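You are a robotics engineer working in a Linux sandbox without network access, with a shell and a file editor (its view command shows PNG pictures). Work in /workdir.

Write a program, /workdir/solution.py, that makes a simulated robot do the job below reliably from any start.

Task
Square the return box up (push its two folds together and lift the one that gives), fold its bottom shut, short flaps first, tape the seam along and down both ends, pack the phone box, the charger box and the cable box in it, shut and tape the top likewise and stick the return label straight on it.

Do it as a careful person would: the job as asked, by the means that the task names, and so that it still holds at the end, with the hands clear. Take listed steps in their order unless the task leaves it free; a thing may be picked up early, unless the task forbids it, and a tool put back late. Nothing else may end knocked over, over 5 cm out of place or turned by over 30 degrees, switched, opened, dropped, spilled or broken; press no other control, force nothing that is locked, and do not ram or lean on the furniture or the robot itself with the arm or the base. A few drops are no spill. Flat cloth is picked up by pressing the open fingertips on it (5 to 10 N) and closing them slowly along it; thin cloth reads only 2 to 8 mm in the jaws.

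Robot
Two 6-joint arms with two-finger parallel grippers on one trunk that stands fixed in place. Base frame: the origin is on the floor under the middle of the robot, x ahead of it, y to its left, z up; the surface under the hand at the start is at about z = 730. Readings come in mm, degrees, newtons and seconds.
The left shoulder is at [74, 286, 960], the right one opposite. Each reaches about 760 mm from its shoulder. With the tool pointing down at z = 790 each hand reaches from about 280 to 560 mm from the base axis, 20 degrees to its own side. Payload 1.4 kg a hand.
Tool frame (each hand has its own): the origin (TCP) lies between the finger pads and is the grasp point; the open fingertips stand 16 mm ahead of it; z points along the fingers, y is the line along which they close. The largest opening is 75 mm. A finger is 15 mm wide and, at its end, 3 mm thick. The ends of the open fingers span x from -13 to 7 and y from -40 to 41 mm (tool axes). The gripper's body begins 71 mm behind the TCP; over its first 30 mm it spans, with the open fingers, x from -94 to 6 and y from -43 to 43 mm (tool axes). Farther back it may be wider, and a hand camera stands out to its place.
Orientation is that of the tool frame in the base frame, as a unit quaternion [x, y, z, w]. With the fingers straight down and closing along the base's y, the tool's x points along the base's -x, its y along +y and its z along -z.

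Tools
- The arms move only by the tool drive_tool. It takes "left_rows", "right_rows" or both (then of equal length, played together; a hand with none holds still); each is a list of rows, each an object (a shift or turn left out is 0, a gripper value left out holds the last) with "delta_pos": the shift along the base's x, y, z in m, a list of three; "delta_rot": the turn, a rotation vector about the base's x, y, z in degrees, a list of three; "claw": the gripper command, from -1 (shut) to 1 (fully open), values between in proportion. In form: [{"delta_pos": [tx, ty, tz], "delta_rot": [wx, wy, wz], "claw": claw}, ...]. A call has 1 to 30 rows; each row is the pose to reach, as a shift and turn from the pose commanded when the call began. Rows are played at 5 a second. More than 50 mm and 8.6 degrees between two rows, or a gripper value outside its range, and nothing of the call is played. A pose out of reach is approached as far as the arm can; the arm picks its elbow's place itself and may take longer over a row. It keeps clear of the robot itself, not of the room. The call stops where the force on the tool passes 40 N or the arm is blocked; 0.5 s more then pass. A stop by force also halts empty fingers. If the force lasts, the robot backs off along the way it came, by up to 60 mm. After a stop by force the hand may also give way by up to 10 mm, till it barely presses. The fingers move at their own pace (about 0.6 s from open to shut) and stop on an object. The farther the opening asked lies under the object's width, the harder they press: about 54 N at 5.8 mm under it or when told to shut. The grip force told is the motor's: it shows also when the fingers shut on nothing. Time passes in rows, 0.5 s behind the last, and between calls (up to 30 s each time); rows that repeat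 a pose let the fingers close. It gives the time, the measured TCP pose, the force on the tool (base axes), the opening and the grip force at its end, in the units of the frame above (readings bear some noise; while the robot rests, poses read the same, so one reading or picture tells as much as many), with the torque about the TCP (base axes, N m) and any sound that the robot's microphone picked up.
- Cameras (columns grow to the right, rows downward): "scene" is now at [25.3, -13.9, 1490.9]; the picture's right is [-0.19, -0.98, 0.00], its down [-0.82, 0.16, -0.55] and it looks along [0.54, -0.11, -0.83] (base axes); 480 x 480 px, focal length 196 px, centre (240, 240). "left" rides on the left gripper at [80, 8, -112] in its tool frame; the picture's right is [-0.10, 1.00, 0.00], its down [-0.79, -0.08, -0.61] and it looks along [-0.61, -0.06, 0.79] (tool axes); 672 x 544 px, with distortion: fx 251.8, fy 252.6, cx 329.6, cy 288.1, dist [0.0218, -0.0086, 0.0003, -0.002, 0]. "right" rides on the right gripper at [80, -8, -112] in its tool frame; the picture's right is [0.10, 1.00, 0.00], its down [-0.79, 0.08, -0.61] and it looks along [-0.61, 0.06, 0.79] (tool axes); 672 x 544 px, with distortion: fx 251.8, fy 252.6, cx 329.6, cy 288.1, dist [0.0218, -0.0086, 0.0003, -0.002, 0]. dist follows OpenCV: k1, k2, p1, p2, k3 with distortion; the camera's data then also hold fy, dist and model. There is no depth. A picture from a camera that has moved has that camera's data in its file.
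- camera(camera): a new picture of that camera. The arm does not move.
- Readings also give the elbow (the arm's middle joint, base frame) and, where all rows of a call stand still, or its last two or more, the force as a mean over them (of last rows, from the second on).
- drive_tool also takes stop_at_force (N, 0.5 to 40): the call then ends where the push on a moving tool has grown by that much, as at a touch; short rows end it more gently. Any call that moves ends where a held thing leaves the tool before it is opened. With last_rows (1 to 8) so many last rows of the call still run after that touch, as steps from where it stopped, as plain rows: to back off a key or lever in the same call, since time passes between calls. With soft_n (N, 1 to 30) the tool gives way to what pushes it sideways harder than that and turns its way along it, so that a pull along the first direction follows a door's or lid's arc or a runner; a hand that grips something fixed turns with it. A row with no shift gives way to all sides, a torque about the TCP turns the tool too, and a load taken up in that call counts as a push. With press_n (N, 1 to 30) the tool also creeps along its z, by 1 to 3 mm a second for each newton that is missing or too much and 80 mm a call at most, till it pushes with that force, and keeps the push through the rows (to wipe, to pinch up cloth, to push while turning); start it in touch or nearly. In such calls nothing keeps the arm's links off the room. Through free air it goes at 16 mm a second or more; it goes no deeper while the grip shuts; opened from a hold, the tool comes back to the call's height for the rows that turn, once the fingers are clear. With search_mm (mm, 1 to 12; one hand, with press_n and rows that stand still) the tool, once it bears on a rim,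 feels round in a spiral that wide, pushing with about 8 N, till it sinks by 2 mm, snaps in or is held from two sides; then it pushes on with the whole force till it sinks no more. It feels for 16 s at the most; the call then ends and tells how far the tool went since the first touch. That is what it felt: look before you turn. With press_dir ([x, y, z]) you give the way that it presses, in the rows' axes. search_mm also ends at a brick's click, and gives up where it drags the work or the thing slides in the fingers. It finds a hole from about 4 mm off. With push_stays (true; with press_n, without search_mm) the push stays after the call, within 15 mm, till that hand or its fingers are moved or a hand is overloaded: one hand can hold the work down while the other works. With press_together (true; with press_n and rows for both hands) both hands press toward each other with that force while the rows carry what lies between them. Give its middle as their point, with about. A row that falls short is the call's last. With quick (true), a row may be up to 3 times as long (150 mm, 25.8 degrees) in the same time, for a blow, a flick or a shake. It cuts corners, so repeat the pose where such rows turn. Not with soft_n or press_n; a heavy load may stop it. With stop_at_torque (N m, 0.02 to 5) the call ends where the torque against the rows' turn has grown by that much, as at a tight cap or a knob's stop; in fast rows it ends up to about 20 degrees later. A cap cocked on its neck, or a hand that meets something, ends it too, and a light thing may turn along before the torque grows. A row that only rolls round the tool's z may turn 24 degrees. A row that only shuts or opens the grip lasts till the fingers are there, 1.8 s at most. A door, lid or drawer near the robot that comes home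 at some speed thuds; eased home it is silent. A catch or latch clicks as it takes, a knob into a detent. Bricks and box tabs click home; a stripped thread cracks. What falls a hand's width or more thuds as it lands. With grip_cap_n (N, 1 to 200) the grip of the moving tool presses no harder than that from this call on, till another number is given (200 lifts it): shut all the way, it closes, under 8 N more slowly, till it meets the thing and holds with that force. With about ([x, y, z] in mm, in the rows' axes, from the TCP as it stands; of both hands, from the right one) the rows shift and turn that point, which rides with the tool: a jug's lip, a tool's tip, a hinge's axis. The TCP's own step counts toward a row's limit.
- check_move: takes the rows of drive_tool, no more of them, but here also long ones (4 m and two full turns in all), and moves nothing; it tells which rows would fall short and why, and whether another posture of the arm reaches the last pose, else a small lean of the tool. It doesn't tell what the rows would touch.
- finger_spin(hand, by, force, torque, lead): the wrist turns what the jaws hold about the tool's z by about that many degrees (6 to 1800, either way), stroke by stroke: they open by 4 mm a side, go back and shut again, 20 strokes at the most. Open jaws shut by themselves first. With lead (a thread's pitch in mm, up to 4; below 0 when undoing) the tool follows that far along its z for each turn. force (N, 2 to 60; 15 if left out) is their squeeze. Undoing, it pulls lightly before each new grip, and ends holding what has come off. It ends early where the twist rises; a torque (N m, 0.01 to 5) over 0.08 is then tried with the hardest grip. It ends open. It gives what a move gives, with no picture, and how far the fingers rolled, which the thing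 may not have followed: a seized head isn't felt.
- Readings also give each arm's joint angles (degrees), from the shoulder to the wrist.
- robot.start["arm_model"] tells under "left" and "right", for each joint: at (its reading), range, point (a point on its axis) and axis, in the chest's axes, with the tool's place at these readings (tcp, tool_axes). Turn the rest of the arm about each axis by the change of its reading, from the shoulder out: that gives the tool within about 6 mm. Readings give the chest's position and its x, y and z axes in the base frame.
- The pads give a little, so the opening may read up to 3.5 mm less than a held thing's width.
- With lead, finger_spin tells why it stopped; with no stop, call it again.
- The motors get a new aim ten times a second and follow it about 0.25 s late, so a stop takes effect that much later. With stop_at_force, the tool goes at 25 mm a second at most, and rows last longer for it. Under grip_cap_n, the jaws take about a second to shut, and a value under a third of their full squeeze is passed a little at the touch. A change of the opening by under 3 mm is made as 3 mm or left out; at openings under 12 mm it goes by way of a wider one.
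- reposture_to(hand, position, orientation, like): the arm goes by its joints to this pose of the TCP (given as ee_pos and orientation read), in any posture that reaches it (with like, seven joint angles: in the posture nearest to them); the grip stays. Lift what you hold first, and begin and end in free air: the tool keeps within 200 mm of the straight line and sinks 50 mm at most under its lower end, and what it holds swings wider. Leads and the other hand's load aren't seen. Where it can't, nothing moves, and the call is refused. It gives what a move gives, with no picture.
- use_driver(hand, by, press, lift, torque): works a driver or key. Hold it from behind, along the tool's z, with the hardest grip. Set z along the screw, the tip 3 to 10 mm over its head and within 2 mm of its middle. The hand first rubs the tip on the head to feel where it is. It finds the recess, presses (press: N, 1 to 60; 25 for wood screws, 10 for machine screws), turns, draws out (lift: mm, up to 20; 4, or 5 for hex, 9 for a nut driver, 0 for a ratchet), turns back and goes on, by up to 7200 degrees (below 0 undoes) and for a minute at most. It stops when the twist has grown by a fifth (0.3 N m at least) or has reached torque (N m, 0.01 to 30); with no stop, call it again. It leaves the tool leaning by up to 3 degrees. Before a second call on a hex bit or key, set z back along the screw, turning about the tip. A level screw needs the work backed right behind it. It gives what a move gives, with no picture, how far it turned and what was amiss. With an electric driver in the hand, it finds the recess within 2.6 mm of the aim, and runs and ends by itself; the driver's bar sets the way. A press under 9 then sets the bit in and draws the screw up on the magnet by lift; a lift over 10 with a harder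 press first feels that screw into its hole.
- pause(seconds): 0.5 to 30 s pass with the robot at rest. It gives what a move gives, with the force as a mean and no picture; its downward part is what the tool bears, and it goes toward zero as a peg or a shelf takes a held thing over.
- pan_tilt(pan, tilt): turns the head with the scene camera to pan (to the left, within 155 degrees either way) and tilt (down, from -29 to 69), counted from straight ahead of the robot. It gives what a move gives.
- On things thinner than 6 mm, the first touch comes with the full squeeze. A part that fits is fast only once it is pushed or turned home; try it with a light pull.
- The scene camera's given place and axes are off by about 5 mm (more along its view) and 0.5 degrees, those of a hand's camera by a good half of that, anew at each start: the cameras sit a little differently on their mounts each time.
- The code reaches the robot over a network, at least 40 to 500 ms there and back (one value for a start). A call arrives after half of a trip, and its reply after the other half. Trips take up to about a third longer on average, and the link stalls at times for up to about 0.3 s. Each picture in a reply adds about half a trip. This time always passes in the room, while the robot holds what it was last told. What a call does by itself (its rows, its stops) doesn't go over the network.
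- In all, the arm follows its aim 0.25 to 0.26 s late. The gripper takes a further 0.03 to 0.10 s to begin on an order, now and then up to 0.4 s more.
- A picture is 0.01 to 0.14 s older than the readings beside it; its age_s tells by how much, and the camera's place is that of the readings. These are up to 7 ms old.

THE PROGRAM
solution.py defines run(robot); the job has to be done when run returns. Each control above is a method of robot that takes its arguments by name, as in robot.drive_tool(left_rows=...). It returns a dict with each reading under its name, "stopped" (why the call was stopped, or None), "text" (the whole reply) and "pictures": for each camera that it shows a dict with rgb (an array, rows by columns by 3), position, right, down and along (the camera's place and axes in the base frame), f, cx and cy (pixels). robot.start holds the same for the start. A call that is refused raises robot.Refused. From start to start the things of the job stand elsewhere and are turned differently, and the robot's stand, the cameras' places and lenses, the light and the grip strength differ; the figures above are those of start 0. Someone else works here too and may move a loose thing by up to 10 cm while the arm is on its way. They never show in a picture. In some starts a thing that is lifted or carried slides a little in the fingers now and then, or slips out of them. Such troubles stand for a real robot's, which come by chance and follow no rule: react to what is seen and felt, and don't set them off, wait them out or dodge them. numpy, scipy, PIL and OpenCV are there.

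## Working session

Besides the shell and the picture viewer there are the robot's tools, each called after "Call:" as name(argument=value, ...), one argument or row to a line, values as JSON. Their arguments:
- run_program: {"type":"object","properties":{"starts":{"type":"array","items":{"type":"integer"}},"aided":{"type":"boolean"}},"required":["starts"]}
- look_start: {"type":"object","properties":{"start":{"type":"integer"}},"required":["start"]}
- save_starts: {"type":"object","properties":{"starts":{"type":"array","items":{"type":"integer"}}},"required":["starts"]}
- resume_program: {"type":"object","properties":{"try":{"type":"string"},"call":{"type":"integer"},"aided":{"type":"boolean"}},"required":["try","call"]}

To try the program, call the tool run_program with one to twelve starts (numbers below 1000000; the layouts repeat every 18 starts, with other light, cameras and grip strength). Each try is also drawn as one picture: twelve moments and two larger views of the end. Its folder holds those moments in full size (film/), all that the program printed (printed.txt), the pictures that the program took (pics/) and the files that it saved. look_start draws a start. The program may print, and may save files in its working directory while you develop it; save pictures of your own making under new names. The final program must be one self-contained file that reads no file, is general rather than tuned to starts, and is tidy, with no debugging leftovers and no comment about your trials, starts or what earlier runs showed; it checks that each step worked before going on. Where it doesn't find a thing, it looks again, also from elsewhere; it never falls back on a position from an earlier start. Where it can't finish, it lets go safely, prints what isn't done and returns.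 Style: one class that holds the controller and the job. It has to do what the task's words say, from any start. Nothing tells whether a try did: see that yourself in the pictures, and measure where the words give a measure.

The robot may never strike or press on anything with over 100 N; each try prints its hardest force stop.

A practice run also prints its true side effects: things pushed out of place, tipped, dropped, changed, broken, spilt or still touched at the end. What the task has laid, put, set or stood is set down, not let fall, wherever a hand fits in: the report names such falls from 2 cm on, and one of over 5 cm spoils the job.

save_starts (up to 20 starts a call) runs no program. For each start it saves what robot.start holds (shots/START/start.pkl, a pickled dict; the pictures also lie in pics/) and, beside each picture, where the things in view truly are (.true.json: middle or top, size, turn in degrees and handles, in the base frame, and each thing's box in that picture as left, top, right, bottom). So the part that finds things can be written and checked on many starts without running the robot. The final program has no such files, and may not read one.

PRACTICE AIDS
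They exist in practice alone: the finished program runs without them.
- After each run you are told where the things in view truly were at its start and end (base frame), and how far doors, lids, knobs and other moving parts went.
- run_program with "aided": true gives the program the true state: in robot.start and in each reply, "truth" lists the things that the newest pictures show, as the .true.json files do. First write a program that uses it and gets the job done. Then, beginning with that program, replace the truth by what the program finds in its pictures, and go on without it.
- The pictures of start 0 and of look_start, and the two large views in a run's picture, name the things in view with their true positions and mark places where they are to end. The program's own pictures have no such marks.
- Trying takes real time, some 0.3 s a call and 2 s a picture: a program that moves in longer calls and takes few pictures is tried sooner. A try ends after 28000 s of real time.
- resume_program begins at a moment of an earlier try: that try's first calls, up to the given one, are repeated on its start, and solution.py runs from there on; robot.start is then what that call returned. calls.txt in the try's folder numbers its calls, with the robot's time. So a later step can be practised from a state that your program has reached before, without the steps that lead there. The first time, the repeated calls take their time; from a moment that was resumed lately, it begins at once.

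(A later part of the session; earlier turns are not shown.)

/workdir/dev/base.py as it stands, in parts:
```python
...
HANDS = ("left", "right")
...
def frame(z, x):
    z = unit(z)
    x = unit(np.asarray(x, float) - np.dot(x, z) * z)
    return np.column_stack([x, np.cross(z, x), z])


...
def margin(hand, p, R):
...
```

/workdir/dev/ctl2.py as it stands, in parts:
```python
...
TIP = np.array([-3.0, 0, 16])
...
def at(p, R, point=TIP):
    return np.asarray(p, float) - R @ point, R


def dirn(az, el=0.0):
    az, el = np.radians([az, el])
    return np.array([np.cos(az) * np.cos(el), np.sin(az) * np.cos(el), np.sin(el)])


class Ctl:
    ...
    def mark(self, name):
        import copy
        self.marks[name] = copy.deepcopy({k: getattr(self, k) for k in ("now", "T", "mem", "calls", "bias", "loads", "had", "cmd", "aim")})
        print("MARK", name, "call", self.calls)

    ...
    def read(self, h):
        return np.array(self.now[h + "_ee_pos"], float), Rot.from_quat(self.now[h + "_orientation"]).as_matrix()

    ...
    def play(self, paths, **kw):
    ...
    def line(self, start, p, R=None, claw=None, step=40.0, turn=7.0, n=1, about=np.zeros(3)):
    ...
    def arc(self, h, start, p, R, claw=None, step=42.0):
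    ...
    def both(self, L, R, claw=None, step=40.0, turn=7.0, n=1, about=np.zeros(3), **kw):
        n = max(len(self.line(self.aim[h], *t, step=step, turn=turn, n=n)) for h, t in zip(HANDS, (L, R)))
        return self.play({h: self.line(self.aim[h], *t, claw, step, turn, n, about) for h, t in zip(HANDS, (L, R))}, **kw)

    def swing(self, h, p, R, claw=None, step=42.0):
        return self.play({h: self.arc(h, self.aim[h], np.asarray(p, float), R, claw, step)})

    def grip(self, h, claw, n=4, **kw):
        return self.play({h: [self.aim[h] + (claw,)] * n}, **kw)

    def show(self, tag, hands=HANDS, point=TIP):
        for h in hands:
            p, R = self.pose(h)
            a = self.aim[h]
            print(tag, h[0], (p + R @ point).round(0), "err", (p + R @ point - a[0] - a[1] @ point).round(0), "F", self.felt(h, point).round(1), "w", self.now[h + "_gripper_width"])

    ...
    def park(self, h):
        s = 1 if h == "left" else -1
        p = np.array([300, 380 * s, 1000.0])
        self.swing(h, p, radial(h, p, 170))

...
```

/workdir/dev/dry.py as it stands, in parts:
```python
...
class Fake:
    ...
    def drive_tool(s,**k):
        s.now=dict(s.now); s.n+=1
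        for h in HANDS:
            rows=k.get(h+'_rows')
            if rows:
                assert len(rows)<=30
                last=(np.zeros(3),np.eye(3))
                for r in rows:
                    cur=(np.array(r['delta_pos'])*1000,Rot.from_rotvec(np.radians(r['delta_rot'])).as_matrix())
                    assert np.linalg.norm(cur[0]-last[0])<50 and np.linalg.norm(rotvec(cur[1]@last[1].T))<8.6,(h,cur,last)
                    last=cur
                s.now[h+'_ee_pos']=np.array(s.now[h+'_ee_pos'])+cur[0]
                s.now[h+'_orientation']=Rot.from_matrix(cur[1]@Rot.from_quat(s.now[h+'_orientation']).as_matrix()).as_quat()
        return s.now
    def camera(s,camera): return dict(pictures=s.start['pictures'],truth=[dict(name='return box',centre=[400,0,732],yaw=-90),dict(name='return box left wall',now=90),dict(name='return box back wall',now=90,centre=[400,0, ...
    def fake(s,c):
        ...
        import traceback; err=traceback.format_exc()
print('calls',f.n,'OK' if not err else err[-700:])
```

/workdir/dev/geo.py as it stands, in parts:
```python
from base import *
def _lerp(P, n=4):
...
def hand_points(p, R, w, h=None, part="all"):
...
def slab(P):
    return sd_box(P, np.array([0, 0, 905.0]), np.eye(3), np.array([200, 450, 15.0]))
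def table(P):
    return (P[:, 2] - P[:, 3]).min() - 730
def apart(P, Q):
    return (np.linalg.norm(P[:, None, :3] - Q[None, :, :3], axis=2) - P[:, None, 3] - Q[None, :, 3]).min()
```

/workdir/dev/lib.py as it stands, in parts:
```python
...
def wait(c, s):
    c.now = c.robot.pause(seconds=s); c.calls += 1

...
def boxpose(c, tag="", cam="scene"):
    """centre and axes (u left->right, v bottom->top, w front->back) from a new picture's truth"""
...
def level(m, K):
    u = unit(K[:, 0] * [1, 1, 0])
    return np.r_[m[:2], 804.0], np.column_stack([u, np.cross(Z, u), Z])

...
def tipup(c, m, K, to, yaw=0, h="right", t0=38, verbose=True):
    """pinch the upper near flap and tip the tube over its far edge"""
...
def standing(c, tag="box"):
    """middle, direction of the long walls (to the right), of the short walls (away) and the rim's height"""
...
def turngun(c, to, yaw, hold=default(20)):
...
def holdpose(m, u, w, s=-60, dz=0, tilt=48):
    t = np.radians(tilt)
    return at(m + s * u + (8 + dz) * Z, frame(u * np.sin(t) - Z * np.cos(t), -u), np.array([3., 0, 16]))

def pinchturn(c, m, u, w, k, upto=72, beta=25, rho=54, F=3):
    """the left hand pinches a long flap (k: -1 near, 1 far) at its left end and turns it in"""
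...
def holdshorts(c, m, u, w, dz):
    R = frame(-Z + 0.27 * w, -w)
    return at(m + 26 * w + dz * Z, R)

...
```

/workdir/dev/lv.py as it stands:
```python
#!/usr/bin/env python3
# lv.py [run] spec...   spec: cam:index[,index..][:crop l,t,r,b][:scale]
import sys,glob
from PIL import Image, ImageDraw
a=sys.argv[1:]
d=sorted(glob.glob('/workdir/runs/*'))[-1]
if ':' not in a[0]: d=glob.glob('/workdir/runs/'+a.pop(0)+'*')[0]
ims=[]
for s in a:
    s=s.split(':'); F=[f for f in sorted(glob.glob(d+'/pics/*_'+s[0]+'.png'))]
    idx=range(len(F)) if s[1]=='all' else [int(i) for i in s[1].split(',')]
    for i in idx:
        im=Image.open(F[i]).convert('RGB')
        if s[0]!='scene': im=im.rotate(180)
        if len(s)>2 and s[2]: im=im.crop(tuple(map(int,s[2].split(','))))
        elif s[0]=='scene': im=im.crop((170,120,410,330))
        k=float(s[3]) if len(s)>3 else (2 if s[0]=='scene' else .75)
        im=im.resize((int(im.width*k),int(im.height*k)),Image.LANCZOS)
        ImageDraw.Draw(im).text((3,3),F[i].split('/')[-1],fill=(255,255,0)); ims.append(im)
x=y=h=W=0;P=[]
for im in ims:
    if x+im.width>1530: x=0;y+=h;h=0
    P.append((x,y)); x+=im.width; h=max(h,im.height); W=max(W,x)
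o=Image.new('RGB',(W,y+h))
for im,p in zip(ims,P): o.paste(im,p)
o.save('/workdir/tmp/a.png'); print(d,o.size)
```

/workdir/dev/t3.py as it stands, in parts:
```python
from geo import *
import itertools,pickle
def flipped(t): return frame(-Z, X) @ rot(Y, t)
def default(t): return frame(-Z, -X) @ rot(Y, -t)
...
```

```bash
cd /workdir/dev; cat >> lib.py <<'EOF'

def shorts2(c, m, u, w, rho=54):
    """left hand shut on the left flap, leading; right hand open, its outer finger on the right flap"""
    def left(a, out=0):
        a, t = np.radians([a, 50])
        d, n = u * np.sin(a) + Z * np.cos(a), -u * np.cos(a) + Z * np.sin(a)
        return at(m - 95 * u - 38 * w + 45 * d + (6 + out) * n, frame(u * np.sin(t) - Z * np.cos(t), -w))
    def right(a, out=0):
        a = np.radians(a)
        d, n = -u * np.sin(a) + Z * np.cos(a), u * np.cos(a) + Z * np.sin(a)
        R = frame(-Z + 0.27 * w, -w)
        return at(m + 95 * u + 26 * w + rho * d + (3 + out) * n - 38 * u, R)
    L, R = left(0, 30), right(0, 25)
    c.play({"left": c.arc("left", c.aim["left"], L[0] + 30 * Z, L[1], -1), "right": c.arc("right", c.aim["right"], R[0] + 50 * Z, R[1], 1)})
    c.both(L, R, step=25)
    c.both(left(0, 3), right(0, 3), step=10)
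    A = np.arange(5, 126, 5)
    c.play({"left": [left(min(a, 100)) + (None,) for a in A], "right": [right(np.clip(a - 20, 0, 100)) + (None,) for a in A]})
    c.show("shorts"); boxpose(c, "shorts")
    c.go("left", c.aim["left"][0] - 60 * u + 70 * Z, step=25)
    c.go("right", *holdshorts(c, m, u, w, -6)); boxpose(c, "held")

def holdlongs(c, m, u, w, F=18):
    c.swing("left", *holdpose(m, u, w, dz=75), 1)
    c.go("left", *holdpose(m, u, w, dz=35), step=10)
    c.loads["left"] = [(TIP, F * Z)]
    P = c.line(c.aim["left"], *holdpose(m, u, w), n=8)
    c.play({"left": [p[:2] + (1 - i / 7,) for i, p in enumerate(P)]}); c.show("hold", ["left"])
EOF
cat > e27.py <<'EOF'

START, RESUME = 7, ("019_start7", "squared")

def go(c, robot):
    c.park("left"); c.park("right")
    turngun(c, (380, -520), 50)
    c.park("right")
    m, K = level(*boxpose(c, "start"))
    if type(robot).__name__ == "Fake": m, K = np.array([392, -27, 804.]), np.column_stack([-Y, X, Z])
    az = np.degrees(np.arctan2(K[1, 0], K[0, 0]))
    tipup(c, m, K, (455, -170), -54 - az, verbose=False)
    c.mark("standing")
    m, u, w = standing(c)
    if type(robot).__name__ == "Fake": m, u, w = np.array([455, -170, 888.]), dirn(-54), dirn(36)
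    shorts2(c, m, u, w)
    c.mark("shorts")
    if type(robot).__name__ != "Fake": m, u, w = standing(c)
    pinchturn(c, m, u, w, -1)
    c.go("right", *holdshorts(c, m, u, w, 95), step=25)
    c.park("right")
    if type(robot).__name__ != "Fake": m, u, w = standing(c)
    pinchturn(c, m, u, w, 1)
    c.mark("creased")
EOF
./mk e27.py
```

```text
calls 24 ~~~~~~~~~~~~~~~~~~~~~~~~~~^^^
  File "/workdir/solution.py", line 326, in run
    go(c, robot)
    ~~^^^^^^^^^^
  File "/workdir/solution.py", line 778, in go
    shorts2(c, m, u, w)
    ~~~~~~~^^^^^^^^^^^^
  File "/workdir/solution.py", line 749, in shorts2
    c.play({"left": c.arc("left", c.aim["left"], L[0] + 30 * Z, L[1], -1), "right": c.arc("right", c.aim["right"], R[0] + 50 * Z, R[1], 1)})
                                                                                    ~~~~~^^^^^^^^^^^^^^^^^^^^^^^^^^^^^^^^^^^^^^^^^^^^^^^^^
  File "/workdir/solution.py", line 263, in arc
    raise RuntimeError("out of reach %s %s" % (h, p))
RuntimeError: out of reach right [ 520.28 -227.64 1006.66]
```

```bash
cd /workdir/dev; python3 - <<'EOF'
s=open('dry.py').read()
s=s.replace("from base import *","from geo import *\nimport traceback\nWARN=[]")
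s=s.replace("""        s.now=dict(s.now); s.n+=1
""","""        s.now=dict(s.now); s.n+=1
        s.audit(k)
""")
s=s.replace("    def camera(s,","""    W={'left':75,'right':75}
    def audit(s,k):
        n=max(len(k.get(h+'_rows') or []) for h in HANDS); worst=dict(ml=99,mr=99,slab=99,table=99,apart=99)
        for i in range(n):
            P={}
            for h in HANDS:
                p=np.array(s.now[h+'_ee_pos'],float); R=Rot.from_quat(s.now[h+'_orientation']).as_matrix()
                rows=k.get(h+'_rows')
                if rows:
                    r=rows[i]; p=p+np.array(r['delta_pos'])*1000; R=Rot.from_rotvec(np.radians(r['delta_rot'])).as_matrix()@R
                    if 'claw' in r: s.W[h]=37.5*(1+r['claw'])
                    worst['m'+h[0]]=min(worst['m'+h[0]],margin(h,p,R))
                P[h]=hand_points(p,R,s.W[h],h)
                if rows:
                    worst['slab']=min(worst['slab'],slab(P[h])); worst['table']=min(worst['table'],table(P[h][16:]))
            worst['apart']=min(worst['apart'],apart(P['left'],P['right']))
        bad={a:int(b) for a,b in worst.items() if b<dict(ml=10,mr=10,slab=15,table=3,apart=15)[a]}
        if bad:
            st=[f for f in traceback.extract_stack() if 'solution' in f.filename and f.name not in('run','play','both','swing','by','grip')]
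            WARN.append('%d %s %s'%(s.n,' '.join('%s:%d'%(f.name,f.lineno) for f in st[:3]),bad))
    def camera(s,""")
s=s.replace("print('calls'","print('\\n'.join(WARN[:30]))\nprint('calls'")
open('dry.py','w').write(s)
EOF
cat > t6.py <<'EOF'
from geo import *
TIP=np.array([-3,0,16.])
def dirn(a): return np.array([np.cos(np.radians(a)),np.sin(np.radians(a)),0])
for bx,by in((455,-170),(440,-170)):
  u,w=dirn(-54),dirn(36); m=np.array([bx,by,888.])
  for k in (.27,.45,.6,.8):
    R=frame(-Z+k*w,-w); print(bx,k,[int(margin('right',m+a*u+ww*w+z*Z-R@TIP,R)) for a,ww,z in((85,26,100),(85,26,54),(60,26,54),(0,26,0),(0,26,95),(85,10,100))])
EOF
python3 t6.py
```

```text
455 0.27 [-4, 14, 17, 34, 11, 3]
455 0.45 [19, 30, 33, 48, 27, 21]
455 0.6 [31, 42, 44, 59, 38, 32]
455 0.8 [44, 54, 56, 62, 50, 44]
440 0.27 [3, 17, 20, 35, 13, 7]
440 0.45 [21, 33, 34, 50, 29, 23]
440 0.6 [33, 43, 45, 60, 39, 33]
440 0.8 [45, 55, 57, 58, 51, 45]
```

```bash
cd /workdir/dev; sed -i 's/frame(-Z + 0.27 \* w, -w)/frame(-Z + 0.45 * w, -w)/; s/m + 26 \* w + dz \* Z/m + 30 * w + dz * Z/; s/m + 95 \* u + 26 \* w/m + 95 * u + 30 * w/' lib.py; ./mk e27.py
```

```text
13 go:774 tipup:544 {'slab': -14}
14 go:774 tipup:545 go:272 {'slab': -11}
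15 go:774 tipup:548 {'slab': 0}
28 go:778 shorts2:753 {'apart': 8}
31 go:781 pinchturn:698 {'slab': 4}
45 go:785 pinchturn:703 {'slab': -27}
46 go:785 pinchturn:706 {'slab': -6}
calls 48 OK
```

```bash
cd /workdir/dev; cat > t6.py <<'EOF'
from geo import *
def dirn(a): return np.array([np.cos(np.radians(a)),np.sin(np.radians(a)),0])
for bx,by,az in((455,-170,-54),(455,-170,-60),(470,-170,-57),(445,-170,-57)):
 u,w=dirn(az),dirn(az+90)
 for top in (888,820):
  m=np.array([bx,by,top])
  for k in(-1,1):
    out=[]
    for beta in (25,15,5,-5):
      sl=mg=99
      for a in (0,40,60,80):
        for back in ((0,55) if a<50 else (0,)):
          A,b=np.radians([a,beta]); d=-k*w*np.sin(A)+Z*np.cos(A); R=frame(u*np.cos(b)-d*np.sin(b),-d)
          p=m+4*Z+k*72*w-86*u+54*d-back*R[:,2]
          mg=min(mg,margin('left',p,R)); P=hand_points(p,R,20,'left'); sl=min(sl,slab(P),table(P))
      out.append((beta,int(mg),int(sl)))
    print(bx,az,top,k,out)
EOF
python3 t6.py
```

```text
455 -54 888 -1 [(25, 21, 19), (15, 13, 15), (5, 6, 13), (-5, -2, -7)]
455 -54 888 1 [(25, 17, -16), (15, 10, -12), (5, 5, -2), (-5, -1, 8)]
455 -54 820 -1 [(25, 12, 16), (15, 3, 24), (5, -3, -11), (-5, -17, -42)]
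455 -54 820 1 [(25, 7, -25), (15, 0, -20), (5, -5, -12), (-5, -16, -2)]
455 -60 888 -1 [(25, 25, 33), (15, 16, 34), (5, 8, 32), (-5, -1, 2)]
455 -60 888 1 [(25, 15, -6), (15, 9, 0), (5, 4, 13), (-5, 0, 24)]
455 -60 820 -1 [(25, 16, 23), (15, 7, 24), (5, 0, -8), (-5, -17, -42)]
455 -60 820 1 [(25, 4, -16), (15, -1, -8), (5, -5, 5), (-5, -14, 20)]
470 -57 888 -1 [(25, 25, 32), (15, 17, 33), (5, 9, 34), (-5, 0, 4)]
470 -57 888 1 [(25, 17, 0), (15, 11, 7), (5, 6, 16), (-5, 1, 28)]
470 -57 820 -1 [(25, 16, 23), (15, 7, 23), (5, 0, -8), (-5, -15, -38)]
470 -57 820 1 [(25, 7, -11), (15, 1, -3), (5, -3, 9), (-5, -13, 21)]
445 -57 888 -1 [(25, 22, 19), (15, 13, 14), (5, 6, 13), (-5, -3, -7)]
445 -57 888 1 [(25, 15, -20), (15, 9, -14), (5, 3, -3), (-5, -1, 9)]
445 -57 820 -1 [(25, 12, 16), (15, 3, 24), (5, -3, -11), (-5, -19, -42)]
445 -57 820 1 [(25, 5, -26), (15, -1, -22), (5, -6, -10), (-5, -17, 0)]
```

```bash
cd /workdir/dev; cat >> lib.py <<'EOF'

def longs2(c, m, u, w, beta=25, rho=54):
    def hand(a, back=0):
        a, b = np.radians([a, beta])
        d = w * np.sin(a) + Z * np.cos(a)
        R = frame(u * np.cos(b) - d * np.sin(b), -d)
        return m + 4 * Z - 72 * w - 86 * u + rho * d - back * R[:, 2], R
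    def far(a, out=0):
        R = frame(-Z + 0.6 * w, -w)
        out += 26 * np.tan(np.radians(max(0, 31 - a)))
        a = np.radians(a)
        d, n = -w * np.sin(a) + Z * np.cos(a), w * np.cos(a) + Z * np.sin(a)
        return at(m + 4 * Z + 72 * w + 15 * u + 44 * d + (3 + out) * n, R, np.array([6., 0, 16]))
    h = "left"
    c.swing(h, *hand(0, 55), 0.2)
    c.go(h, *hand(0), step=20)
    c.grip(h, -1, 5, grip_cap_n=40)
    c.loads[h] = [(np.zeros(3), 3 * Z)]
    c.play({h: [hand(a) + (None,) for a in np.linspace(0, 80, 17)[1:]]}); c.show("near", [h]); boxpose(c)
    c.go("right", *holdshorts(c, m, u, w, 100), step=25)
    p, R = far(0, 14)
    c.go("right", p + 50 * Z, R, -1)
    c.go("right", p, step=25)
    c.play({"right": [far(a) + (None,) for a in np.linspace(0, 88, 19)]}); c.show("far"); boxpose(c)
    wait(c, 3)
    c.loads[h] = []
    c.play({h: [hand(a) + (None,) for a in np.linspace(80, 42, 6)[1:]], "right": c.line(c.aim["right"], c.aim["right"][0] + 70 * Z, n=5)})
    c.grip(h, -0.5, 2)
    c.go(h, *hand(42, 55))
EOF
python3 - <<'EOF'
s=open('e27.py').read()
s=s[:s.index("    pinchturn(c, m, u, w, -1)")]+"""    longs2(c, m, u, w)
    c.park("right")
    boxpose(c, "creased")
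    c.mark("creased")
"""
open('e27.py','w').write(s)
EOF
./mk e27.py
```

```text
13 go:803 tipup:544 {'slab': -14}
14 go:803 tipup:545 go:272 {'slab': -11}
15 go:803 tipup:548 {'slab': 0}
28 go:807 shorts2:753 {'apart': 8}
31 go:810 longs2:778 {'slab': 4}
calls 42 OK
```

Call:
resume_program(
  try="019_start7",
  call=56,
  aided=true,
)

```text
start 7: the program ran to its end; ended at 207 s after 52 calls; force stops 0; side effects: wc carton right bottom is still touched; wc carton front top is still touched; picture: runs/046_start7/film.png
truly, at the start (base frame, mm): return box middle [505.0, -211.0, 732.0], turned -106.0 degrees; phone box middle [645.0, 193.0, 745.0], turned 156.0 degrees; return box inside top [467.0, -199.0, 803.0], turned -106.0 degrees; charger box middle [359.0, 53.0, 747.0], turned -37.0 degrees; cable box middle [525.0, 16.0, 743.0], turned -146.0 degrees; return label middle [647.0, 22.0, 805.0], turned -92.0 degrees; return box front bottom flap middle [427.0, -188.0, 732.0], turned to 0.0 degrees (shut 90.0, open 0.0); return box left bottom flap middle [438.0, -165.0, 738.0], turned to 0.0 degrees (shut 90.0, open 0.0); return box back bottom flap middle [388.0, -322.0, 741.0], turned to 0.0 degrees (shut 90.0, open 0.0); return box left wall middle [512.0, -187.0, 738.0], turned to 2.0 degrees (shut 90.0, open 0.0); return box back wall middle [466.0, -345.0, 741.0], turned to 178.0 degrees (shut 90.0, open 0.0); return box left top flap middle [587.0, -209.0, 738.0], turned to 0.0 degrees (shut 90.0, open 0.0); return box front top flap middle [583.0, -234.0, 732.0], turned to 0.0 degrees (shut 90.0, open 0.0); return box back top flap middle [544.0, -368.0, 741.0], turned to 0.0 degrees (shut 90.0, open 0.0); label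 feeder middle [673.0, 21.0, 767.0], turned -92.0 degrees
truly, at the end (base frame, mm): return box middle [213.0, -250.0, 930.0], turned -96.0 degrees; phone box middle [645.0, 193.0, 745.0], turned 156.0 degrees; charger box middle [302.0, 298.0, 747.0], turned 0.0 degrees; cable box middle [503.0, 304.0, 743.0], turned 89.0 degrees; return label middle [647.0, 22.0, 805.0], turned -92.0 degrees; return box right bottom flap middle [294.0, -377.0, 959.0], turned to 2.9 degrees (shut 90.0, open 0.0); return box left wall middle [286.0, -175.0, 914.0], turned to 75.7 degrees (shut 90.0, open 0.0); return box back bottom flap middle [369.0, -304.0, 946.0], turned to -1.7 degrees (shut 90.0, open 0.0); return box right wall middle [265.0, -366.0, 889.0], turned to 75.7 degrees (shut 90.0, open 0.0); return box left bottom flap middle [315.0, -188.0, 985.0], turned to 1.2 degrees (shut 90.0, open 0.0); return box left top flap middle [257.0, -161.0, 843.0], turned to -1.4 degrees (shut 90.0, open 0.0); return box front bottom flap middle [242.0, -263.0, 1005.0], turned to -1.3 degrees (shut 90.0, open 0.0); return box back wall middle [338.0, -290.0, 872.0], turned to 104.3 degrees (shut 90.0, open 0.0); return box front top flap middle [183.0, -237.0, 856.0], turned to 1.4 degrees (shut 90.0, open 0.0); return box back top flap middle [308.0, -277.0, 798.0], turned to -0.2 degrees (shut 90.0, open 0.0); red tape gun middle [399.0, -473.0, 759.0], turned 49.0 degrees
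truly, parts that move: return box front bottom flap turns from 90 (shut) to 0 (open) degrees: 0 at the start, -2.6 to 0.1 on the way, -1.3 at the end; return box left bottom flap turns from 90 (shut) to 0 (open) degrees: 0 at the start, -0.5 to 11 on the way, 1.2 at the end; return box back bottom flap turns from 90 (shut) to 0 (open) degrees: 0 at the start, -21.3 to 10.5 on the way, -1.7 at the end; return box left wall turns from 90 (shut) to 0 (open) degrees: 2 at the start, 2 to 135 on the way, 75.7 at the end; return box back wall turns from 90 (shut) to 0 (open) degrees: 178 at the start, 45 to 178 on the way, 104.3 at the end; return box left top flap turns from 90 (shut) to 0 (open) degrees: 0 at the start, -1.8 to 0 on the way, -1.4 at the end; return box front top flap turns from 90 (shut) to 0 (open) degrees: 0 at the start, -0.3 to 5.6 on the way, 1.4 at the end; return box back top flap turns from 90 (shut) to 0 (open) degrees: 0 at the start, -0.5 to 5 on the way, -0.2 at the end
start #69 [417.  21. 803.] u az -94 el -2 v [ 1.   -0.06 -0.  ] walls 85 95 ? bot lrfb 0 0 0 0 top 0 ? ? 0
in r [321.  28. 883.] err [1. 1. 4.] F [-0.9 -0.3  0.4] w 55.8
grip r [333.  26. 943.] err [ 4. -1.  7.] F [ 0.9 -0.2  1.9] w 3.0
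stood #82 [ 446. -156.  846.] u az -59 el -1 v [ 0.01  0.02 -1.  ] walls 76 104 76 bot lrfb 0 0 0 1 top ? 0 0 ?
MARK standing call 82
box #83 [ 446. -156.  846.] u az -59 el -1 v [ 0.01  0.02 -1.  ] walls 76 104 76 bot lrfb 0 0 0 1 top ? 0 0 ?
shorts l [ 370. -131.  892.] err [-10.   1.   6.] F [-5.2  7.7  5.2] w 0.0
shorts r [ 523. -160.  927.] err [ 48. -10.  46.] F [ 1.2 -3.2  8.3] w 74.7
shorts #88 [ 452. -178.  846.] u az -26 el 0 v [ 0.01 -0.   -1.  ] walls 76 104 76 bot lrfb 1 30 0 -12 top 0 0 ? 0
held #91 [ 419. -133.  846.] u az -24 el 0 v [ 0. -0. -1.] walls 67 113 67 bot lrfb 3 13 0 -3 top ? 0 0 2
MARK shorts call 91
box #92 [ 419. -133.  846.] u az -24 el 0 v [ 0. -0. -1.] walls 67 113 67 bot lrfb 3 13 0 -3 top ? 0 0 2
near l [ 316. -129.  893.] err [-23.  -7.  -7.] F [-3.4 -0.6  1.3] w 0.0
 #97 [ 428. -110.  846.] u az -31 el 0 v [ 0. -0. -1.] walls 94 86 94 bot lrfb 1 18 -3 -2 top 0 0 0 ?
far l [ 324. -119.  869.] err [-15.   2. -32.] F [-1.5 -0.8 -1.3] w 0.0
far r [ 506. -103.  954.] err [47. 12. 53.] F [ 1.6 -1.   7.7] w 2.7
 #102 [ 413. -109.  851.] u az 4 el -1 v [-0.02  0.12 -0.99] walls 39 141 39 bot lrfb 1 13 -1 -9 top -2 ? 5 1
creased #108 [ 273. -270.  902.] u az -102 el -5 v [-0.39  0.16 -0.91] walls 76 104 ? bot lrfb 1 3 -1 -2 top -1 ? 1 0
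MARK creased call 108
```

```bash
cd /workdir/dev; ./lv.py scene:1,2,3,4:190,130,370,290:2.1
```

```text
/workdir/runs/046_start7 (1512, 336)
```

View /workdir/tmp/a.png

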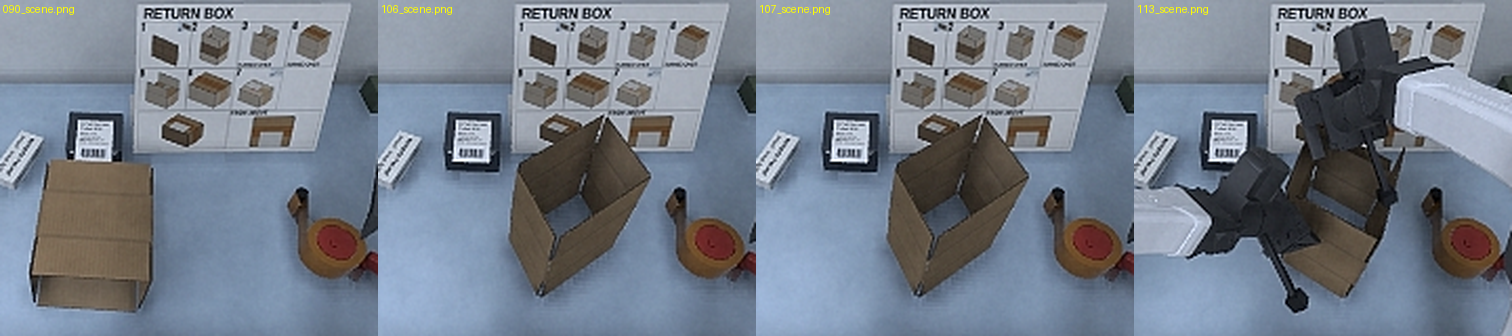

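```bash
cd /workdir/dev; cat >> lib.py <<'EOF'

def shorts2(c, m, u, w, rho=50):
    n = np.cross(w, Z)
    def hand(s, a, out=0, side=0):
        a = np.radians(a)
        R = frame(-Z + 1.1 * n, -w) if s < 0 else frame(-Z - 0.2 * n + 0.45 * w, -w)
        d, nn = -s * n * np.sin(a) + Z * np.cos(a), s * n * np.cos(a) + Z * np.sin(a)
        return at(m + s * 95 * u + side * w + rho * d + (6 + out) * nn, R)
    L, R = hand(-1, 0, 30), hand(1, 0, 30)
    c.play({"left": c.arc("left", c.aim["left"], L[0] + 30 * Z, L[1], -1), "right": c.arc("right", c.aim["right"], R[0] + 40 * Z, R[1], -1)})
    c.both(L, R, step=25)
    c.both(hand(-1, 0, 3), hand(1, 0, 3), step=10)
    A = np.arange(5, 96, 5)
    c.play({h: [hand(s, a) + (None,) for a in A] for h, s in zip(HANDS, (-1, 1))})
    c.show("shorts")
    if type(c.robot).__name__ != "Fake": m, u, w = standing(c)
    n = np.cross(w, Z)
    p, R = holdshorts(c, m, u, w, 4)
    c.both(hand(-1, 104, 0, -38), (p + 38 * u, R), step=10)
    c.play({"right": [(p + 38 * u * (1 - k / 8), R, -1 + k / 4) for k in range(1, 9)]})
    c.go("right", *holdshorts(c, m, u, w, -6))
    c.go("left", c.aim["left"][0] - 60 * u + 70 * Z, step=25); boxpose(c, "held")
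EOF
python3 - <<'EOF'
s=open('e27.py').read()
s=s[s.index('    m, u, w = standing(c)'):]
open('e28.py','w').write('''
START, RESUME = 7, ("046_start7", "standing")

def go(c, robot):
'''+s.replace('    c.mark("shorts")\n','    c.mark("shorts")\n    if c.T["left bottom flap"]["now"] < 70 and type(robot).__name__ != "Fake": return\n'))
EOF
./mk e28.py
```

```text
1 go:821 shorts2:802 {'mr': 4}
6 go:821 shorts2:812 {'apart': 4}
7 go:821 shorts2:813 go:272 {'apart': 2}
8 go:821 shorts2:814 go:272 {'apart': 9}
9 go:825 longs2:778 {'slab': 5}
calls 20 OK
```

```bash
cd /workdir/dev; python3 - <<'EOF'
s=open('lib.py').read()
s=s.replace("def hand(s, a, out=0, side=0):","def hand(s, a, out=0, side=0, rho=rho):").replace("c.both(hand(-1, 104, 0, -38), (p","c.both(hand(-1, 104, 0, -42, 36), (p").replace("frame(-Z + 1.1 * n, -w) if s < 0","frame(-Z + 1.3 * n + 0.3 * w, -w) if s < 0").replace("R[0] + 40 * Z, R[1], -1)})\n    c.both(L, R, step=25)\n    c.both(hand(-1, 0, 3)","R[0] + 30 * Z, R[1], -1)})\n    c.both(L, R, step=25)\n    c.both(hand(-1, 0, 3)")
open('lib.py','w').write(s)
EOF
./mk e28.py
```

```text
1 go:821 shorts2:802 {'mr': 7}
9 go:825 longs2:778 {'slab': 1}
calls 20 OK
```

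Call:
resume_program(
  try="046_start7",
  call=82,
  aided=true,
)

```text
start 7: the program ran to its end; ended at 178 s after 11 calls; force stops 0; side effects: none; picture: runs/047_start7/film.png
truly, at the start (base frame, mm): return box middle [505.0, -211.0, 732.0], turned -106.0 degrees; phone box middle [645.0, 193.0, 745.0], turned 156.0 degrees; return box inside top [467.0, -199.0, 803.0], turned -106.0 degrees; charger box middle [359.0, 53.0, 747.0], turned -37.0 degrees; cable box middle [525.0, 16.0, 743.0], turned -146.0 degrees; return label middle [647.0, 22.0, 805.0], turned -92.0 degrees; return box front bottom flap middle [427.0, -188.0, 732.0], turned to 0.0 degrees (shut 90.0, open 0.0); return box left bottom flap middle [438.0, -165.0, 738.0], turned to 0.0 degrees (shut 90.0, open 0.0); return box back bottom flap middle [388.0, -322.0, 741.0], turned to 0.0 degrees (shut 90.0, open 0.0); return box left wall middle [512.0, -187.0, 738.0], turned to 2.0 degrees (shut 90.0, open 0.0); return box back wall middle [466.0, -345.0, 741.0], turned to 178.0 degrees (shut 90.0, open 0.0); return box left top flap middle [587.0, -209.0, 738.0], turned to 0.0 degrees (shut 90.0, open 0.0); return box front top flap middle [583.0, -234.0, 732.0], turned to 0.0 degrees (shut 90.0, open 0.0); return box back top flap middle [544.0, -368.0, 741.0], turned to 0.0 degrees (shut 90.0, open 0.0); label feeder middle [673.0, 21.0, 767.0], turned -92.0 degrees
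truly, at the end (base frame, mm): return box middle [309.0, -181.0, 834.0], turned 82.0 degrees; phone box middle [645.0, 193.0, 745.0], turned 156.0 degrees; charger box middle [302.0, 298.0, 747.0], turned 0.0 degrees; cable box middle [503.0, 304.0, 743.0], turned 89.0 degrees; return label middle [647.0, 22.0, 805.0], turned -92.0 degrees; return box front top flap middle [389.0, -192.0, 833.0], turned to 0.3 degrees (shut 90.0, open 0.0); return box front bottom flap middle [228.0, -170.0, 833.0], turned to 1.2 degrees (shut 90.0, open 0.0); return box left top flap middle [379.0, -237.0, 781.0], turned to -0.0 degrees (shut 90.0, open 0.0); return box right top flap middle [406.0, -46.0, 784.0], turned to -0.9 degrees (shut 90.0, open 0.0); return box left bottom flap middle [226.0, -216.0, 782.0], turned to 0.9 degrees (shut 90.0, open 0.0); return box back top flap middle [403.0, -93.0, 732.0], turned to 1.0 degrees (shut 90.0, open 0.0); return box left wall middle [303.0, -227.0, 781.0], turned to 44.4 degrees (shut 90.0, open 0.0); return box right wall middle [329.0, -36.0, 784.0], turned to 44.4 degrees (shut 90.0, open 0.0); return box back wall middle [322.0, -82.0, 732.0], turned to 135.6 degrees (shut 90.0, open 0.0); return box right bottom flap middle [252.0, -26.0, 784.0], turned to 0.6 degrees (shut 90.0, open 0.0); return box back bottom flap middle [242.0, -71.0, 733.0], turned to 1.4 degrees (shut 90.0, open 0.0)
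truly, parts that move: return box front bottom flap turns from 90 (shut) to 0 (open) degrees: 0 at the start, -0.3 to 1.9 on the way, 1.2 at the end; return box left bottom flap turns from 90 (shut) to 0 (open) degrees: 0 at the start, -0.4 to 1.2 on the way, 0.9 at the end; return box back bottom flap turns from 90 (shut) to 0 (open) degrees: 0 at the start, -21.3 to 10.5 on the way, 1.4 at the end; return box left wall turns from 90 (shut) to 0 (open) degrees: 2 at the start, 2 to 85.2 on the way, 44.4 at the end; return box back wall turns from 90 (shut) to 0 (open) degrees: 178 at the start, 94.8 to 178 on the way, 135.6 at the end; return box left top flap turns from 90 (shut) to 0 (open) degrees: 0 at the start, 0 to 0 on the way, -0 at the end; return box front top flap turns from 90 (shut) to 0 (open) degrees: 0 at the start, 0 to 5.6 on the way, 0.3 at the end; return box back top flap turns from 90 (shut) to 0 (open) degrees: 0 at the start, -1.1 to 5 on the way, 1 at the end
box #83 [ 446. -156.  846.] u az -59 el -1 v [ 0.01  0.02 -1.  ] walls 76 104 76 bot lrfb 0 0 0 1 top ? 0 0 ?
shorts l [ 409. -126.  897.] err [1. 1. 7.] F [-2.3  4.8  2.5] w 0.0
shorts r [ 489. -192.  898.] err [ 7. -4.  8.] F [-0.5 -1.1  2.7] w 0.0
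box #88 [ 401. -166.  846.] u az -7 el 0 v [ 0.  0. -1.] walls 28 152 28 bot lrfb 1 4 0 -2 top 0 0 ? -1
held #93 [ 316. -131.  782.] u az 82 el 1 v [ 0.99 -0.14  0.  ] walls 44 136 44 bot lrfb 1 1 1 1 top 0 -1 0 1
MARK shorts call 93
```

```bash
cd /workdir/runs; for r in 019 035 036 037; do echo == $r; grep -v "^MARK" ${r}_start7/printed.txt | cut -c1-150 | tail -22; done; cd ../dev; ./lv.py scene:0,1,2:190,130,370,290:2.1
```

```text
== 019
down l [426. 101. 884.] err [  3. -23.  38.] F [-2.6 -0.6  7.3] w 50.1
down r [414. -66. 870.] err [ 2. 15. 24.] F [-0.6 -2.9  3.6] w 0.0
Traceback (most recent call last):
  File "solution.py", line 322, in run
    go(c, robot)
    ~~^^^^^^^^^^
  File "solution.py", line 414, in go
    flip(c, m, u, 90, np.r_[m[:2], 846])
    ~~~~^^^^^^^^^^^^^^^^^^^^^^^^^^^^^^^^
  File "solution.py", line 405, in flip
    c.both(*hands(to + 60 * Z, a1, 70))
    ~~~~~~^^^^^^^^^^^^^^^^^^^^^^^^^^^^^
  File "solution.py", line 275, in both
    return self.play({h: self.line(self.aim[h], *t, claw, step, turn, n, about) for h, t in zip(HANDS, (L, R))}, **kw)
           ~~~~~~~~~^^^^^^^^^^^^^^^^^^^^^^^^^^^^^^^^^^^^^^^^^^^^^^^^^^^^^^^^^^^^^^^^^^^^^^^^^^^^^^^^^^^^^^^^^^^^^^^^^^
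  File "solution.py", line 198, in play
    raise RuntimeError("out of reach %s %s %s" % (h, p, q))
RuntimeError: out of reach left [432.68 180.25 886.55] [-4.57 56.01 71.78 91.93 44.5  80.93]
== 035
start #59 [417.  21. 803.] u az -93 el -1 v [ 1.   -0.06  0.  ] walls 85 95 85 bot lrfb 0 0 ? 0 top 0 0 ? 0
in r [319.  28. 883.] err [-2.  1.  4.] F [-2.6 -0.7  1.1] w 56.1
in #62 [417.  21. 803.] u az -94 el -2 v [ 1.   -0.06  0.  ] walls 85 95 85 bot lrfb 0 0 0 0 top 0 0 ? 0
grip r [332.  25. 944.] err [ 4. -1.  8.] F [ 0.8 -0.2  2.1] w 3.0
held #64 [416.  24. 820.] u az -95 el -2 v [ 0.97 -0.08 -0.22] walls 83 97 83 bot lrfb 0 0 0 -21 top 0 0 6 0
hang #66 [386.  32. 857.] u az -96 el -2 v [ 0.79 -0.06 -0.61] walls 82 98 82 bot lrfb 0 0 0 -8 top 0 0 ? 0
over #68 [314. -55. 865.] u az -94 el -1 v [ 0.38 -0.02 -0.93] walls 70 110 70 bot lrfb 0 0 0 -9 top 0 0 ? 0
a6 #70 [313. -56. 861.] u az -94 el -1 v [ 0.34 -0.01 -0.94] walls 72 108 72 bot lrfb 0 0 0 -7 top 0 0 ? 0
a14 #72 [333. -56. 858.] u az -94 el -1 v [ 0.2  -0.01 -0.98] walls 73 107 73 bot lrfb 0 0 0 -1 top 0 0 ? 0
a23 #74 [356. -55. 851.] u az -93 el -0 v [ 0.07 -0.   -1.  ] walls 73 107 73 bot lrfb 0 0 0 5 top 0 0 ? 0
a33 #76 [387. -56. 849.] u az -93 el 0 v [-0.05  0.   -1.  ] walls 74 106 74 bot lrfb 0 0 0 11 top 0 0 ? 6
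stood #80 [387. -55. 846.] u az -93 el -1 v [ 0.    0.01 -1.  ] walls 74 106 74 bot lrfb 0 0 0 1 top 0 0 ? ?
== 036
[387.5 -51.  888. ] [-0.01 -1.    0.  ] [ 0.96 -0.29 -0.  ]
a45 r [ 352. -124.  930.] err [ -8. -20.   1.] F [-1.  -5.6  5. ] w 0.0
a45 #85 [389. -45. 846.] u az -92 el 0 v [ 0.  0. -1.] walls 73 107 73 bot lrfb 20 21 -4 -4 top 0 0 0 ?
a0 r [ 348. -139.  940.] err [-0.  1. -0.] F [-0.1  0.3 -0.6] w 0.0
a0 #87 [390. -46. 846.] u az -92 el 0 v [-0. -0. -1.] walls 73 107 73 bot lrfb 7 8 -2 -2 top 0 0 0 ?
a90 r [353. -92. 907.] err [-12.  -7.  13.] F [-2.6 -4.9  8.6] w 0.0
a90 #89 [393. -35. 846.] u az -90 el -0 v [-0.  0. -1.] walls 86 94 86 bot lrfb 70 70 -4 -4 top 0 0 0 ?
a20 r [ 356. -122.  938.] err [ 3.  1. -1.] F [ 0.3  0.5 -0.8] w 0.0
a20 #91 [393. -35. 846.] u az -90 el -0 v [-0.  0. -1.] walls 86 94 86 bot lrfb 36 36 -2 -2 top 0 0 0 ?
a120 r [363. -84. 878.] err [-1.  5. 11.] F [-1.  -1.1  4.5] w 0.0
a120 #93 [392. -37. 846.] u az -88 el -0 v [ 0.  0. -1.] walls 87 93 87 bot lrfb 110 107 -2 -2 top 0 0 0 ?
a50 r [359. -98. 924.] err [-2.  2. -2.] F [ 0.1  1.5 -1.3] w 0.0
a50 #95 [391. -37. 846.] u az -87 el -0 v [-0.  0. -1.] walls 87 93 87 bot lrfb 58 57 -2 -2 top 0 0 1 ?
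a120 r [366. -85. 877.] err [ 2.  4. 10.] F [-0.6 -1.   3.9] w 0.0
a120 #98 [391. -37. 846.] u az -87 el -0 v [-0.  0. -1.] walls 87 93 87 bot lrfb 112 108 -1 -2 top 0 0 0 ?
a50 r [359. -98. 923.] err [-1.  2. -3.] F [ 0.1  1.5 -1.7] w 0.0
a50 #100 [391. -38. 846.] u az -87 el -0 v [-0.  0. -1.] walls 87 93 87 bot lrfb 67 64 -1 -2 top 0 0 1 ?
a145 r [368. -90. 862.] err [ 8. 12. 13.] F [0.2 1.  2.8] w 0.0
a145 #102 [391. -38. 846.] u az -87 el -0 v [-0.  0. -1.] walls 87 93 87 bot lrfb 131 126 -1 -2 top 0 0 1 ?
a60 r [361. -92. 917.] err [-1.  3. -3.] F [ 0.   1.6 -1.4] w 0.0
a60 #104 [391. -38. 846.] u az -88 el -0 v [-0.  0. -1.] walls 87 93 87 bot lrfb 74 71 -1 -2 top 0 0 1 ?
free #108 [390. -38. 846.] u az -87 el -0 v [ 0.  0. -1.] walls 87 93 87 bot lrfb 74 71 -1 -2 top 0 0 ? ?
== 037
box #125 [ 420. -168.  846.] u az -87 el 0 v [-0. -0. -1.] walls 87 93 87 bot lrfb 74 71 -1 -2 top 0 0 ? ?
longs l [ 371. -170.  935.] err [-30. -12.  36.] F [-6.7  7.9  8.9] w 0.0
longs r [ 508. -188.  949.] err [ 69. -10.  49.] F [ 6.8 -2.2  4.8] w 0.0
longs #130 [ 435. -177.  846.] u az -96 el -0 v [-0.01  0.   -1.  ] walls 90 90 90 bot lrfb 74 71 8 10 top 0 0 -6 ?
box #134 [ 394. -223.  846.] u az -170 el -0 v [ 0.  0. -1.] walls 88 92 88 bot lrfb 74 71 1 1 top 0 0 0 ?
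Traceback (most recent call last):
  File "solution.py", line 326, in run
    go(c, robot)
    ~~^^^^^^^^^^
  File "solution.py", line 709, in go
    c.go("left", *holdpose(m, u, w, dz=70), 1)
    ~~~~^^^^^^^^^^^^^^^^^^^^^^^^^^^^^^^^^^^^^^
  File "solution.py", line 272, in go
    return self.play({h: self.line(self.aim[h], p, R, claw, step, turn, n, about)}, **kw)
           ~~~~~~~~~^^^^^^^^^^^^^^^^^^^^^^^^^^^^^^^^^^^^^^^^^^^^^^^^^^^^^^^^^^^^^^^^^^^^^
  File "solution.py", line 200, in play
    raise RuntimeError("out of reach %s %s %s" % (h, p, q))
RuntimeError: out of reach left [ 417.24 -151.48  985.38] None
/workdir/runs/047_start7 (1134, 336)
```

View /workdir/tmp/a.png

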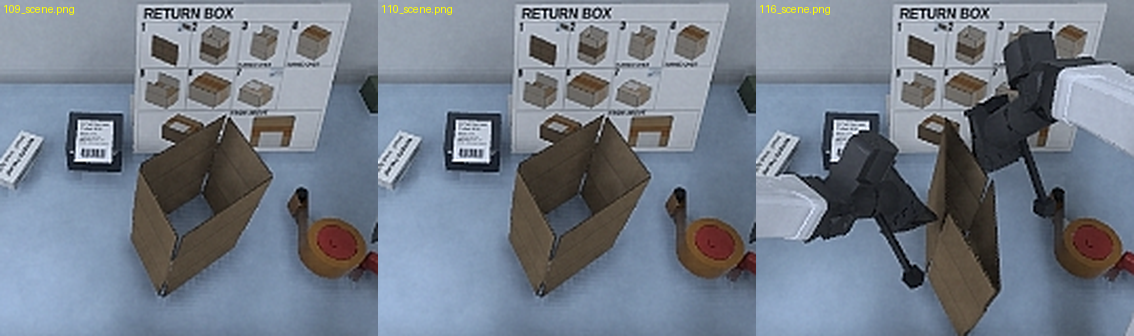

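```bash
cd /workdir/dev; sed -i 's/^for az,bx,by in(.*/for az,bx,by in((114,440,-170),(120,425,-170),(120,440,-170),(120,440,-210),(126,425,-170),(126,440,-170),(126,440,-210),(132,430,-190)):/' t5.py; time python3 t5.py
```

```text
114 440 -170 [(5, 19, 17), (12, 33, 27), (20, 31, 15)] [None, (3, 32, 70, -30, 55, -60), (15, 30, 70, -30, 65, -60)]
120 425 -170 [(5, 15, 9), (12, 26, 1), (20, 32, -11)] [(13, 21, 70, -40, 45, -60), (25, 37, 70, -40, 55, -60), (28, 24, 70, -50, 65, -30)]
120 440 -170 [(5, 15, 17), (12, 27, 16), (20, 33, 3)] [(8, 33, 70, -30, 45, -60), (25, 28, 70, -40, 55, -60), (28, 15, 70, -50, 65, -30)]
120 440 -210 [(5, 11, 17), (12, 20, 16), (20, 27, 3)] [(11, 19, 70, -30, 45, -60), (27, 22, 70, -40, 55, -30), (28, 21, 35, -40, 65, -30)]
126 425 -170 [(5, 11, 0), (12, 20, -6), (20, 27, -20)] [(25, 38, 70, -40, 45, -60), (30, 17, 35, -50, 55, -30), (30, 28, 35, -50, 65, -30)]
126 440 -170 [(5, 11, 11), (12, 21, 8), (20, 29, -5)] [(25, 31, 70, -40, 45, -60), (28, 34, 35, -40, 55, -30), (30, 25, 35, -50, 65, -30)]
126 440 -210 [(5, 7, 11), (12, 15, 8), (20, 22, -5)] [(25, 16, 70, -40, 45, -60), (28, 20, 35, -40, 55, -30), (30, 10, 35, -50, 65, -30)]
132 430 -190 [(5, 5, -3), (12, 12, -8), (20, 19, -22)] [(25, 45, 70, -40, 45, -60), (30, 29, 35, -50, 55, -30), (31, 17, 35, -60, 65, -30)]
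real	0m13.465s
user	0m11.402s
sys	0m2.077s
```

```bash
cd /workdir/dev; cat >> lib.py <<'EOF'

def shorts2(c, m, u, w, rho=56):
    n = np.cross(w, Z)
    def hand(s, a, out=0, side=None, rho=rho):
        gap = np.interp(a, (40, 80), (26, 0))
        side = -8 * s * np.interp(a, (30, 70), (1, 0)) if side is None else side
        a = np.radians(a)
        R = frame(-Z + 1.3 * n + 0.3 * w, -w) if s < 0 else frame(-Z - 0.15 * n + 0.5 * w, -w)
        d, nn = -s * n * np.sin(a) + Z * np.cos(a), s * n * np.cos(a) + Z * np.sin(a)
        return at(m + s * 95 * u + side * w + rho * d + (4 + out) * nn, R, TIP + [0, gap / 2 * np.sign(s * R[:, 1] @ n), 0]) + (gap / 37.5 - 1,)
    L, R = hand(-1, 0, 12), hand(1, 0, 13)
    c.play({"left": c.arc("left", c.aim["left"], L[0] + 45 * Z, L[1], L[2]), "right": c.arc("right", c.aim["right"], R[0] + 35 * Z, R[1], R[2])})
    c.both(L[:2], R[:2], step=15)
    c.both(hand(-1, 0, 2)[:2], hand(1, 0, 2)[:2], step=10)
    for a0, a1 in ((5, 35), (40, 65), (70, 100)):
        c.play({h: [hand(s, a) for a in np.arange(a0, a1 + 1, 5)] for h, s in zip(HANDS, (-1, 1))})
        c.show("a%d" % a1); boxpose(c)
        if c.T["left wall"]["now"] < 60: return
    if type(c.robot).__name__ != "Fake": m, u, w = standing(c)
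    n = np.cross(w, Z)
    p, R = holdshorts(c, m, u, w, 4)
    c.both(hand(-1, 104, 2, -42, 36)[:2], (p + 38 * u, R), step=10)
    c.play({"right": [(p + 38 * u * (1 - k / 8), R, -1 + k / 4) for k in range(1, 9)]})
    c.go("right", *holdshorts(c, m, u, w, -6))
    c.go("left", c.aim["left"][0] - 60 * u + 70 * Z, step=25); boxpose(c, "held")
EOF
./mk e28.py
```

```text
11 go:850 longs2:778 {'slab': 1}
calls 22 OK
```

Call:
resume_program(
  try="046_start7",
  call=82,
  aided=true,
)

```text
start 7: the program ran to its end; ended at 167 s after 6 calls; force stops 0; side effects: wc carton left bottom is still touched; wc carton right bottom is still touched; picture: runs/048_start7/film.png
truly, at the start (base frame, mm): return box middle [505.0, -211.0, 732.0], turned -106.0 degrees; phone box middle [645.0, 193.0, 745.0], turned 156.0 degrees; return box inside top [467.0, -199.0, 803.0], turned -106.0 degrees; charger box middle [359.0, 53.0, 747.0], turned -37.0 degrees; cable box middle [525.0, 16.0, 743.0], turned -146.0 degrees; return label middle [647.0, 22.0, 805.0], turned -92.0 degrees; return box front bottom flap middle [427.0, -188.0, 732.0], turned to 0.0 degrees (shut 90.0, open 0.0); return box left bottom flap middle [438.0, -165.0, 738.0], turned to 0.0 degrees (shut 90.0, open 0.0); return box back bottom flap middle [388.0, -322.0, 741.0], turned to 0.0 degrees (shut 90.0, open 0.0); return box left wall middle [512.0, -187.0, 738.0], turned to 2.0 degrees (shut 90.0, open 0.0); return box back wall middle [466.0, -345.0, 741.0], turned to 178.0 degrees (shut 90.0, open 0.0); return box left top flap middle [587.0, -209.0, 738.0], turned to 0.0 degrees (shut 90.0, open 0.0); return box front top flap middle [583.0, -234.0, 732.0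], turned to 0.0 degrees (shut 90.0, open 0.0); return box back top flap middle [544.0, -368.0, 741.0], turned to 0.0 degrees (shut 90.0, open 0.0); label feeder middle [673.0, 21.0, 767.0], turned -92.0 degrees
truly, at the end (base frame, mm): return box middle [368.0, -190.0, 846.0], turned -38.0 degrees; phone box middle [645.0, 193.0, 745.0], turned 156.0 degrees; return box inside top [412.0, -133.0, 886.0], turned -38.0 degrees; charger box middle [302.0, 298.0, 747.0], turned 0.0 degrees; cable box middle [503.0, 304.0, 743.0], turned 89.0 degrees; return label middle [647.0, 22.0, 805.0], turned -92.0 degrees; return box right bottom flap middle [511.0, -225.0, 924.0], turned to 6.1 degrees (shut 90.0, open 0.0); return box left bottom flap middle [362.0, -111.0, 924.0], turned to 5.2 degrees (shut 90.0, open 0.0); return box back bottom flap middle [505.0, -147.0, 928.0], turned to -1.3 degrees (shut 90.0, open 0.0); return box front bottom flap middle [368.0, -190.0, 928.0], turned to -0.8 degrees (shut 90.0, open 0.0); return box left wall middle [361.0, -108.0, 846.0], turned to 54.0 degrees (shut 90.0, open 0.0); return box right wall middle [512.0, -228.0, 846.0], turned to 54.0 degrees (shut 90.0, open 0.0); return box back wall middle [505.0, -147.0, 846.0], turned to 126.0 degrees (shut 90.0, open 0.0); return box left top flap middle [361.0, -108.0, 769.0], turned to 0.0 degrees (shut 90.0, open 0.0); return box right top flap middle [512.0, -228.0, 769.0], turned to 0.1 degrees (shut 90.0, open 0.0); return box back top flap middle [505.0, -147.0, 765.0], turned to 0.2 degrees (shut 90.0, open 0.0)
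truly, parts that move: return box front bottom flap turns from 90 (shut) to 0 (open) degrees: 0 at the start, -0.8 to 0.1 on the way, -0.8 at the end; return box left bottom flap turns from 90 (shut) to 0 (open) degrees: 0 at the start, 0 to 5.2 on the way, 5.2 at the end; return box back bottom flap turns from 90 (shut) to 0 (open) degrees: 0 at the start, -1.3 to 1.3 on the way, -1.3 at the end; return box left wall turns from 90 (shut) to 0 (open) degrees: 2 at the start, 2 to 75.9 on the way, 54 at the end; return box back wall turns from 90 (shut) to 0 (open) degrees: 178 at the start, 104.1 to 178 on the way, 126 at the end; return box left top flap turns from 90 (shut) to 0 (open) degrees: 0 at the start, 0 to 0 on the way, 0 at the end; return box front top flap turns from 90 (shut) to 0 (open) degrees: 0 at the start, 0 to 0 on the way, 0 at the end; return box back top flap turns from 90 (shut) to 0 (open) degrees: 0 at the start, 0 to 1 on the way, 0.2 at the end
box #83 [ 446. -156.  846.] u az -59 el -1 v [ 0.01  0.02 -1.  ] walls 76 104 76 bot lrfb 0 0 0 1 top ? 0 0 ?
a35 l [ 404. -108.  947.] err [-6.  5.  1.] F [-3.1  5.5  2.5] w 26.4
a35 r [ 498. -214.  944.] err [ 19. -15.   6.] F [ 1.8 -2.5  0.6] w 26.1
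 #88 [ 436. -168.  846.] u az -38 el 0 v [ 0.  0. -1.] walls 54 126 54 bot lrfb 5 6 -1 -1 top 0 0 ? 0
MARK shorts call 88
```

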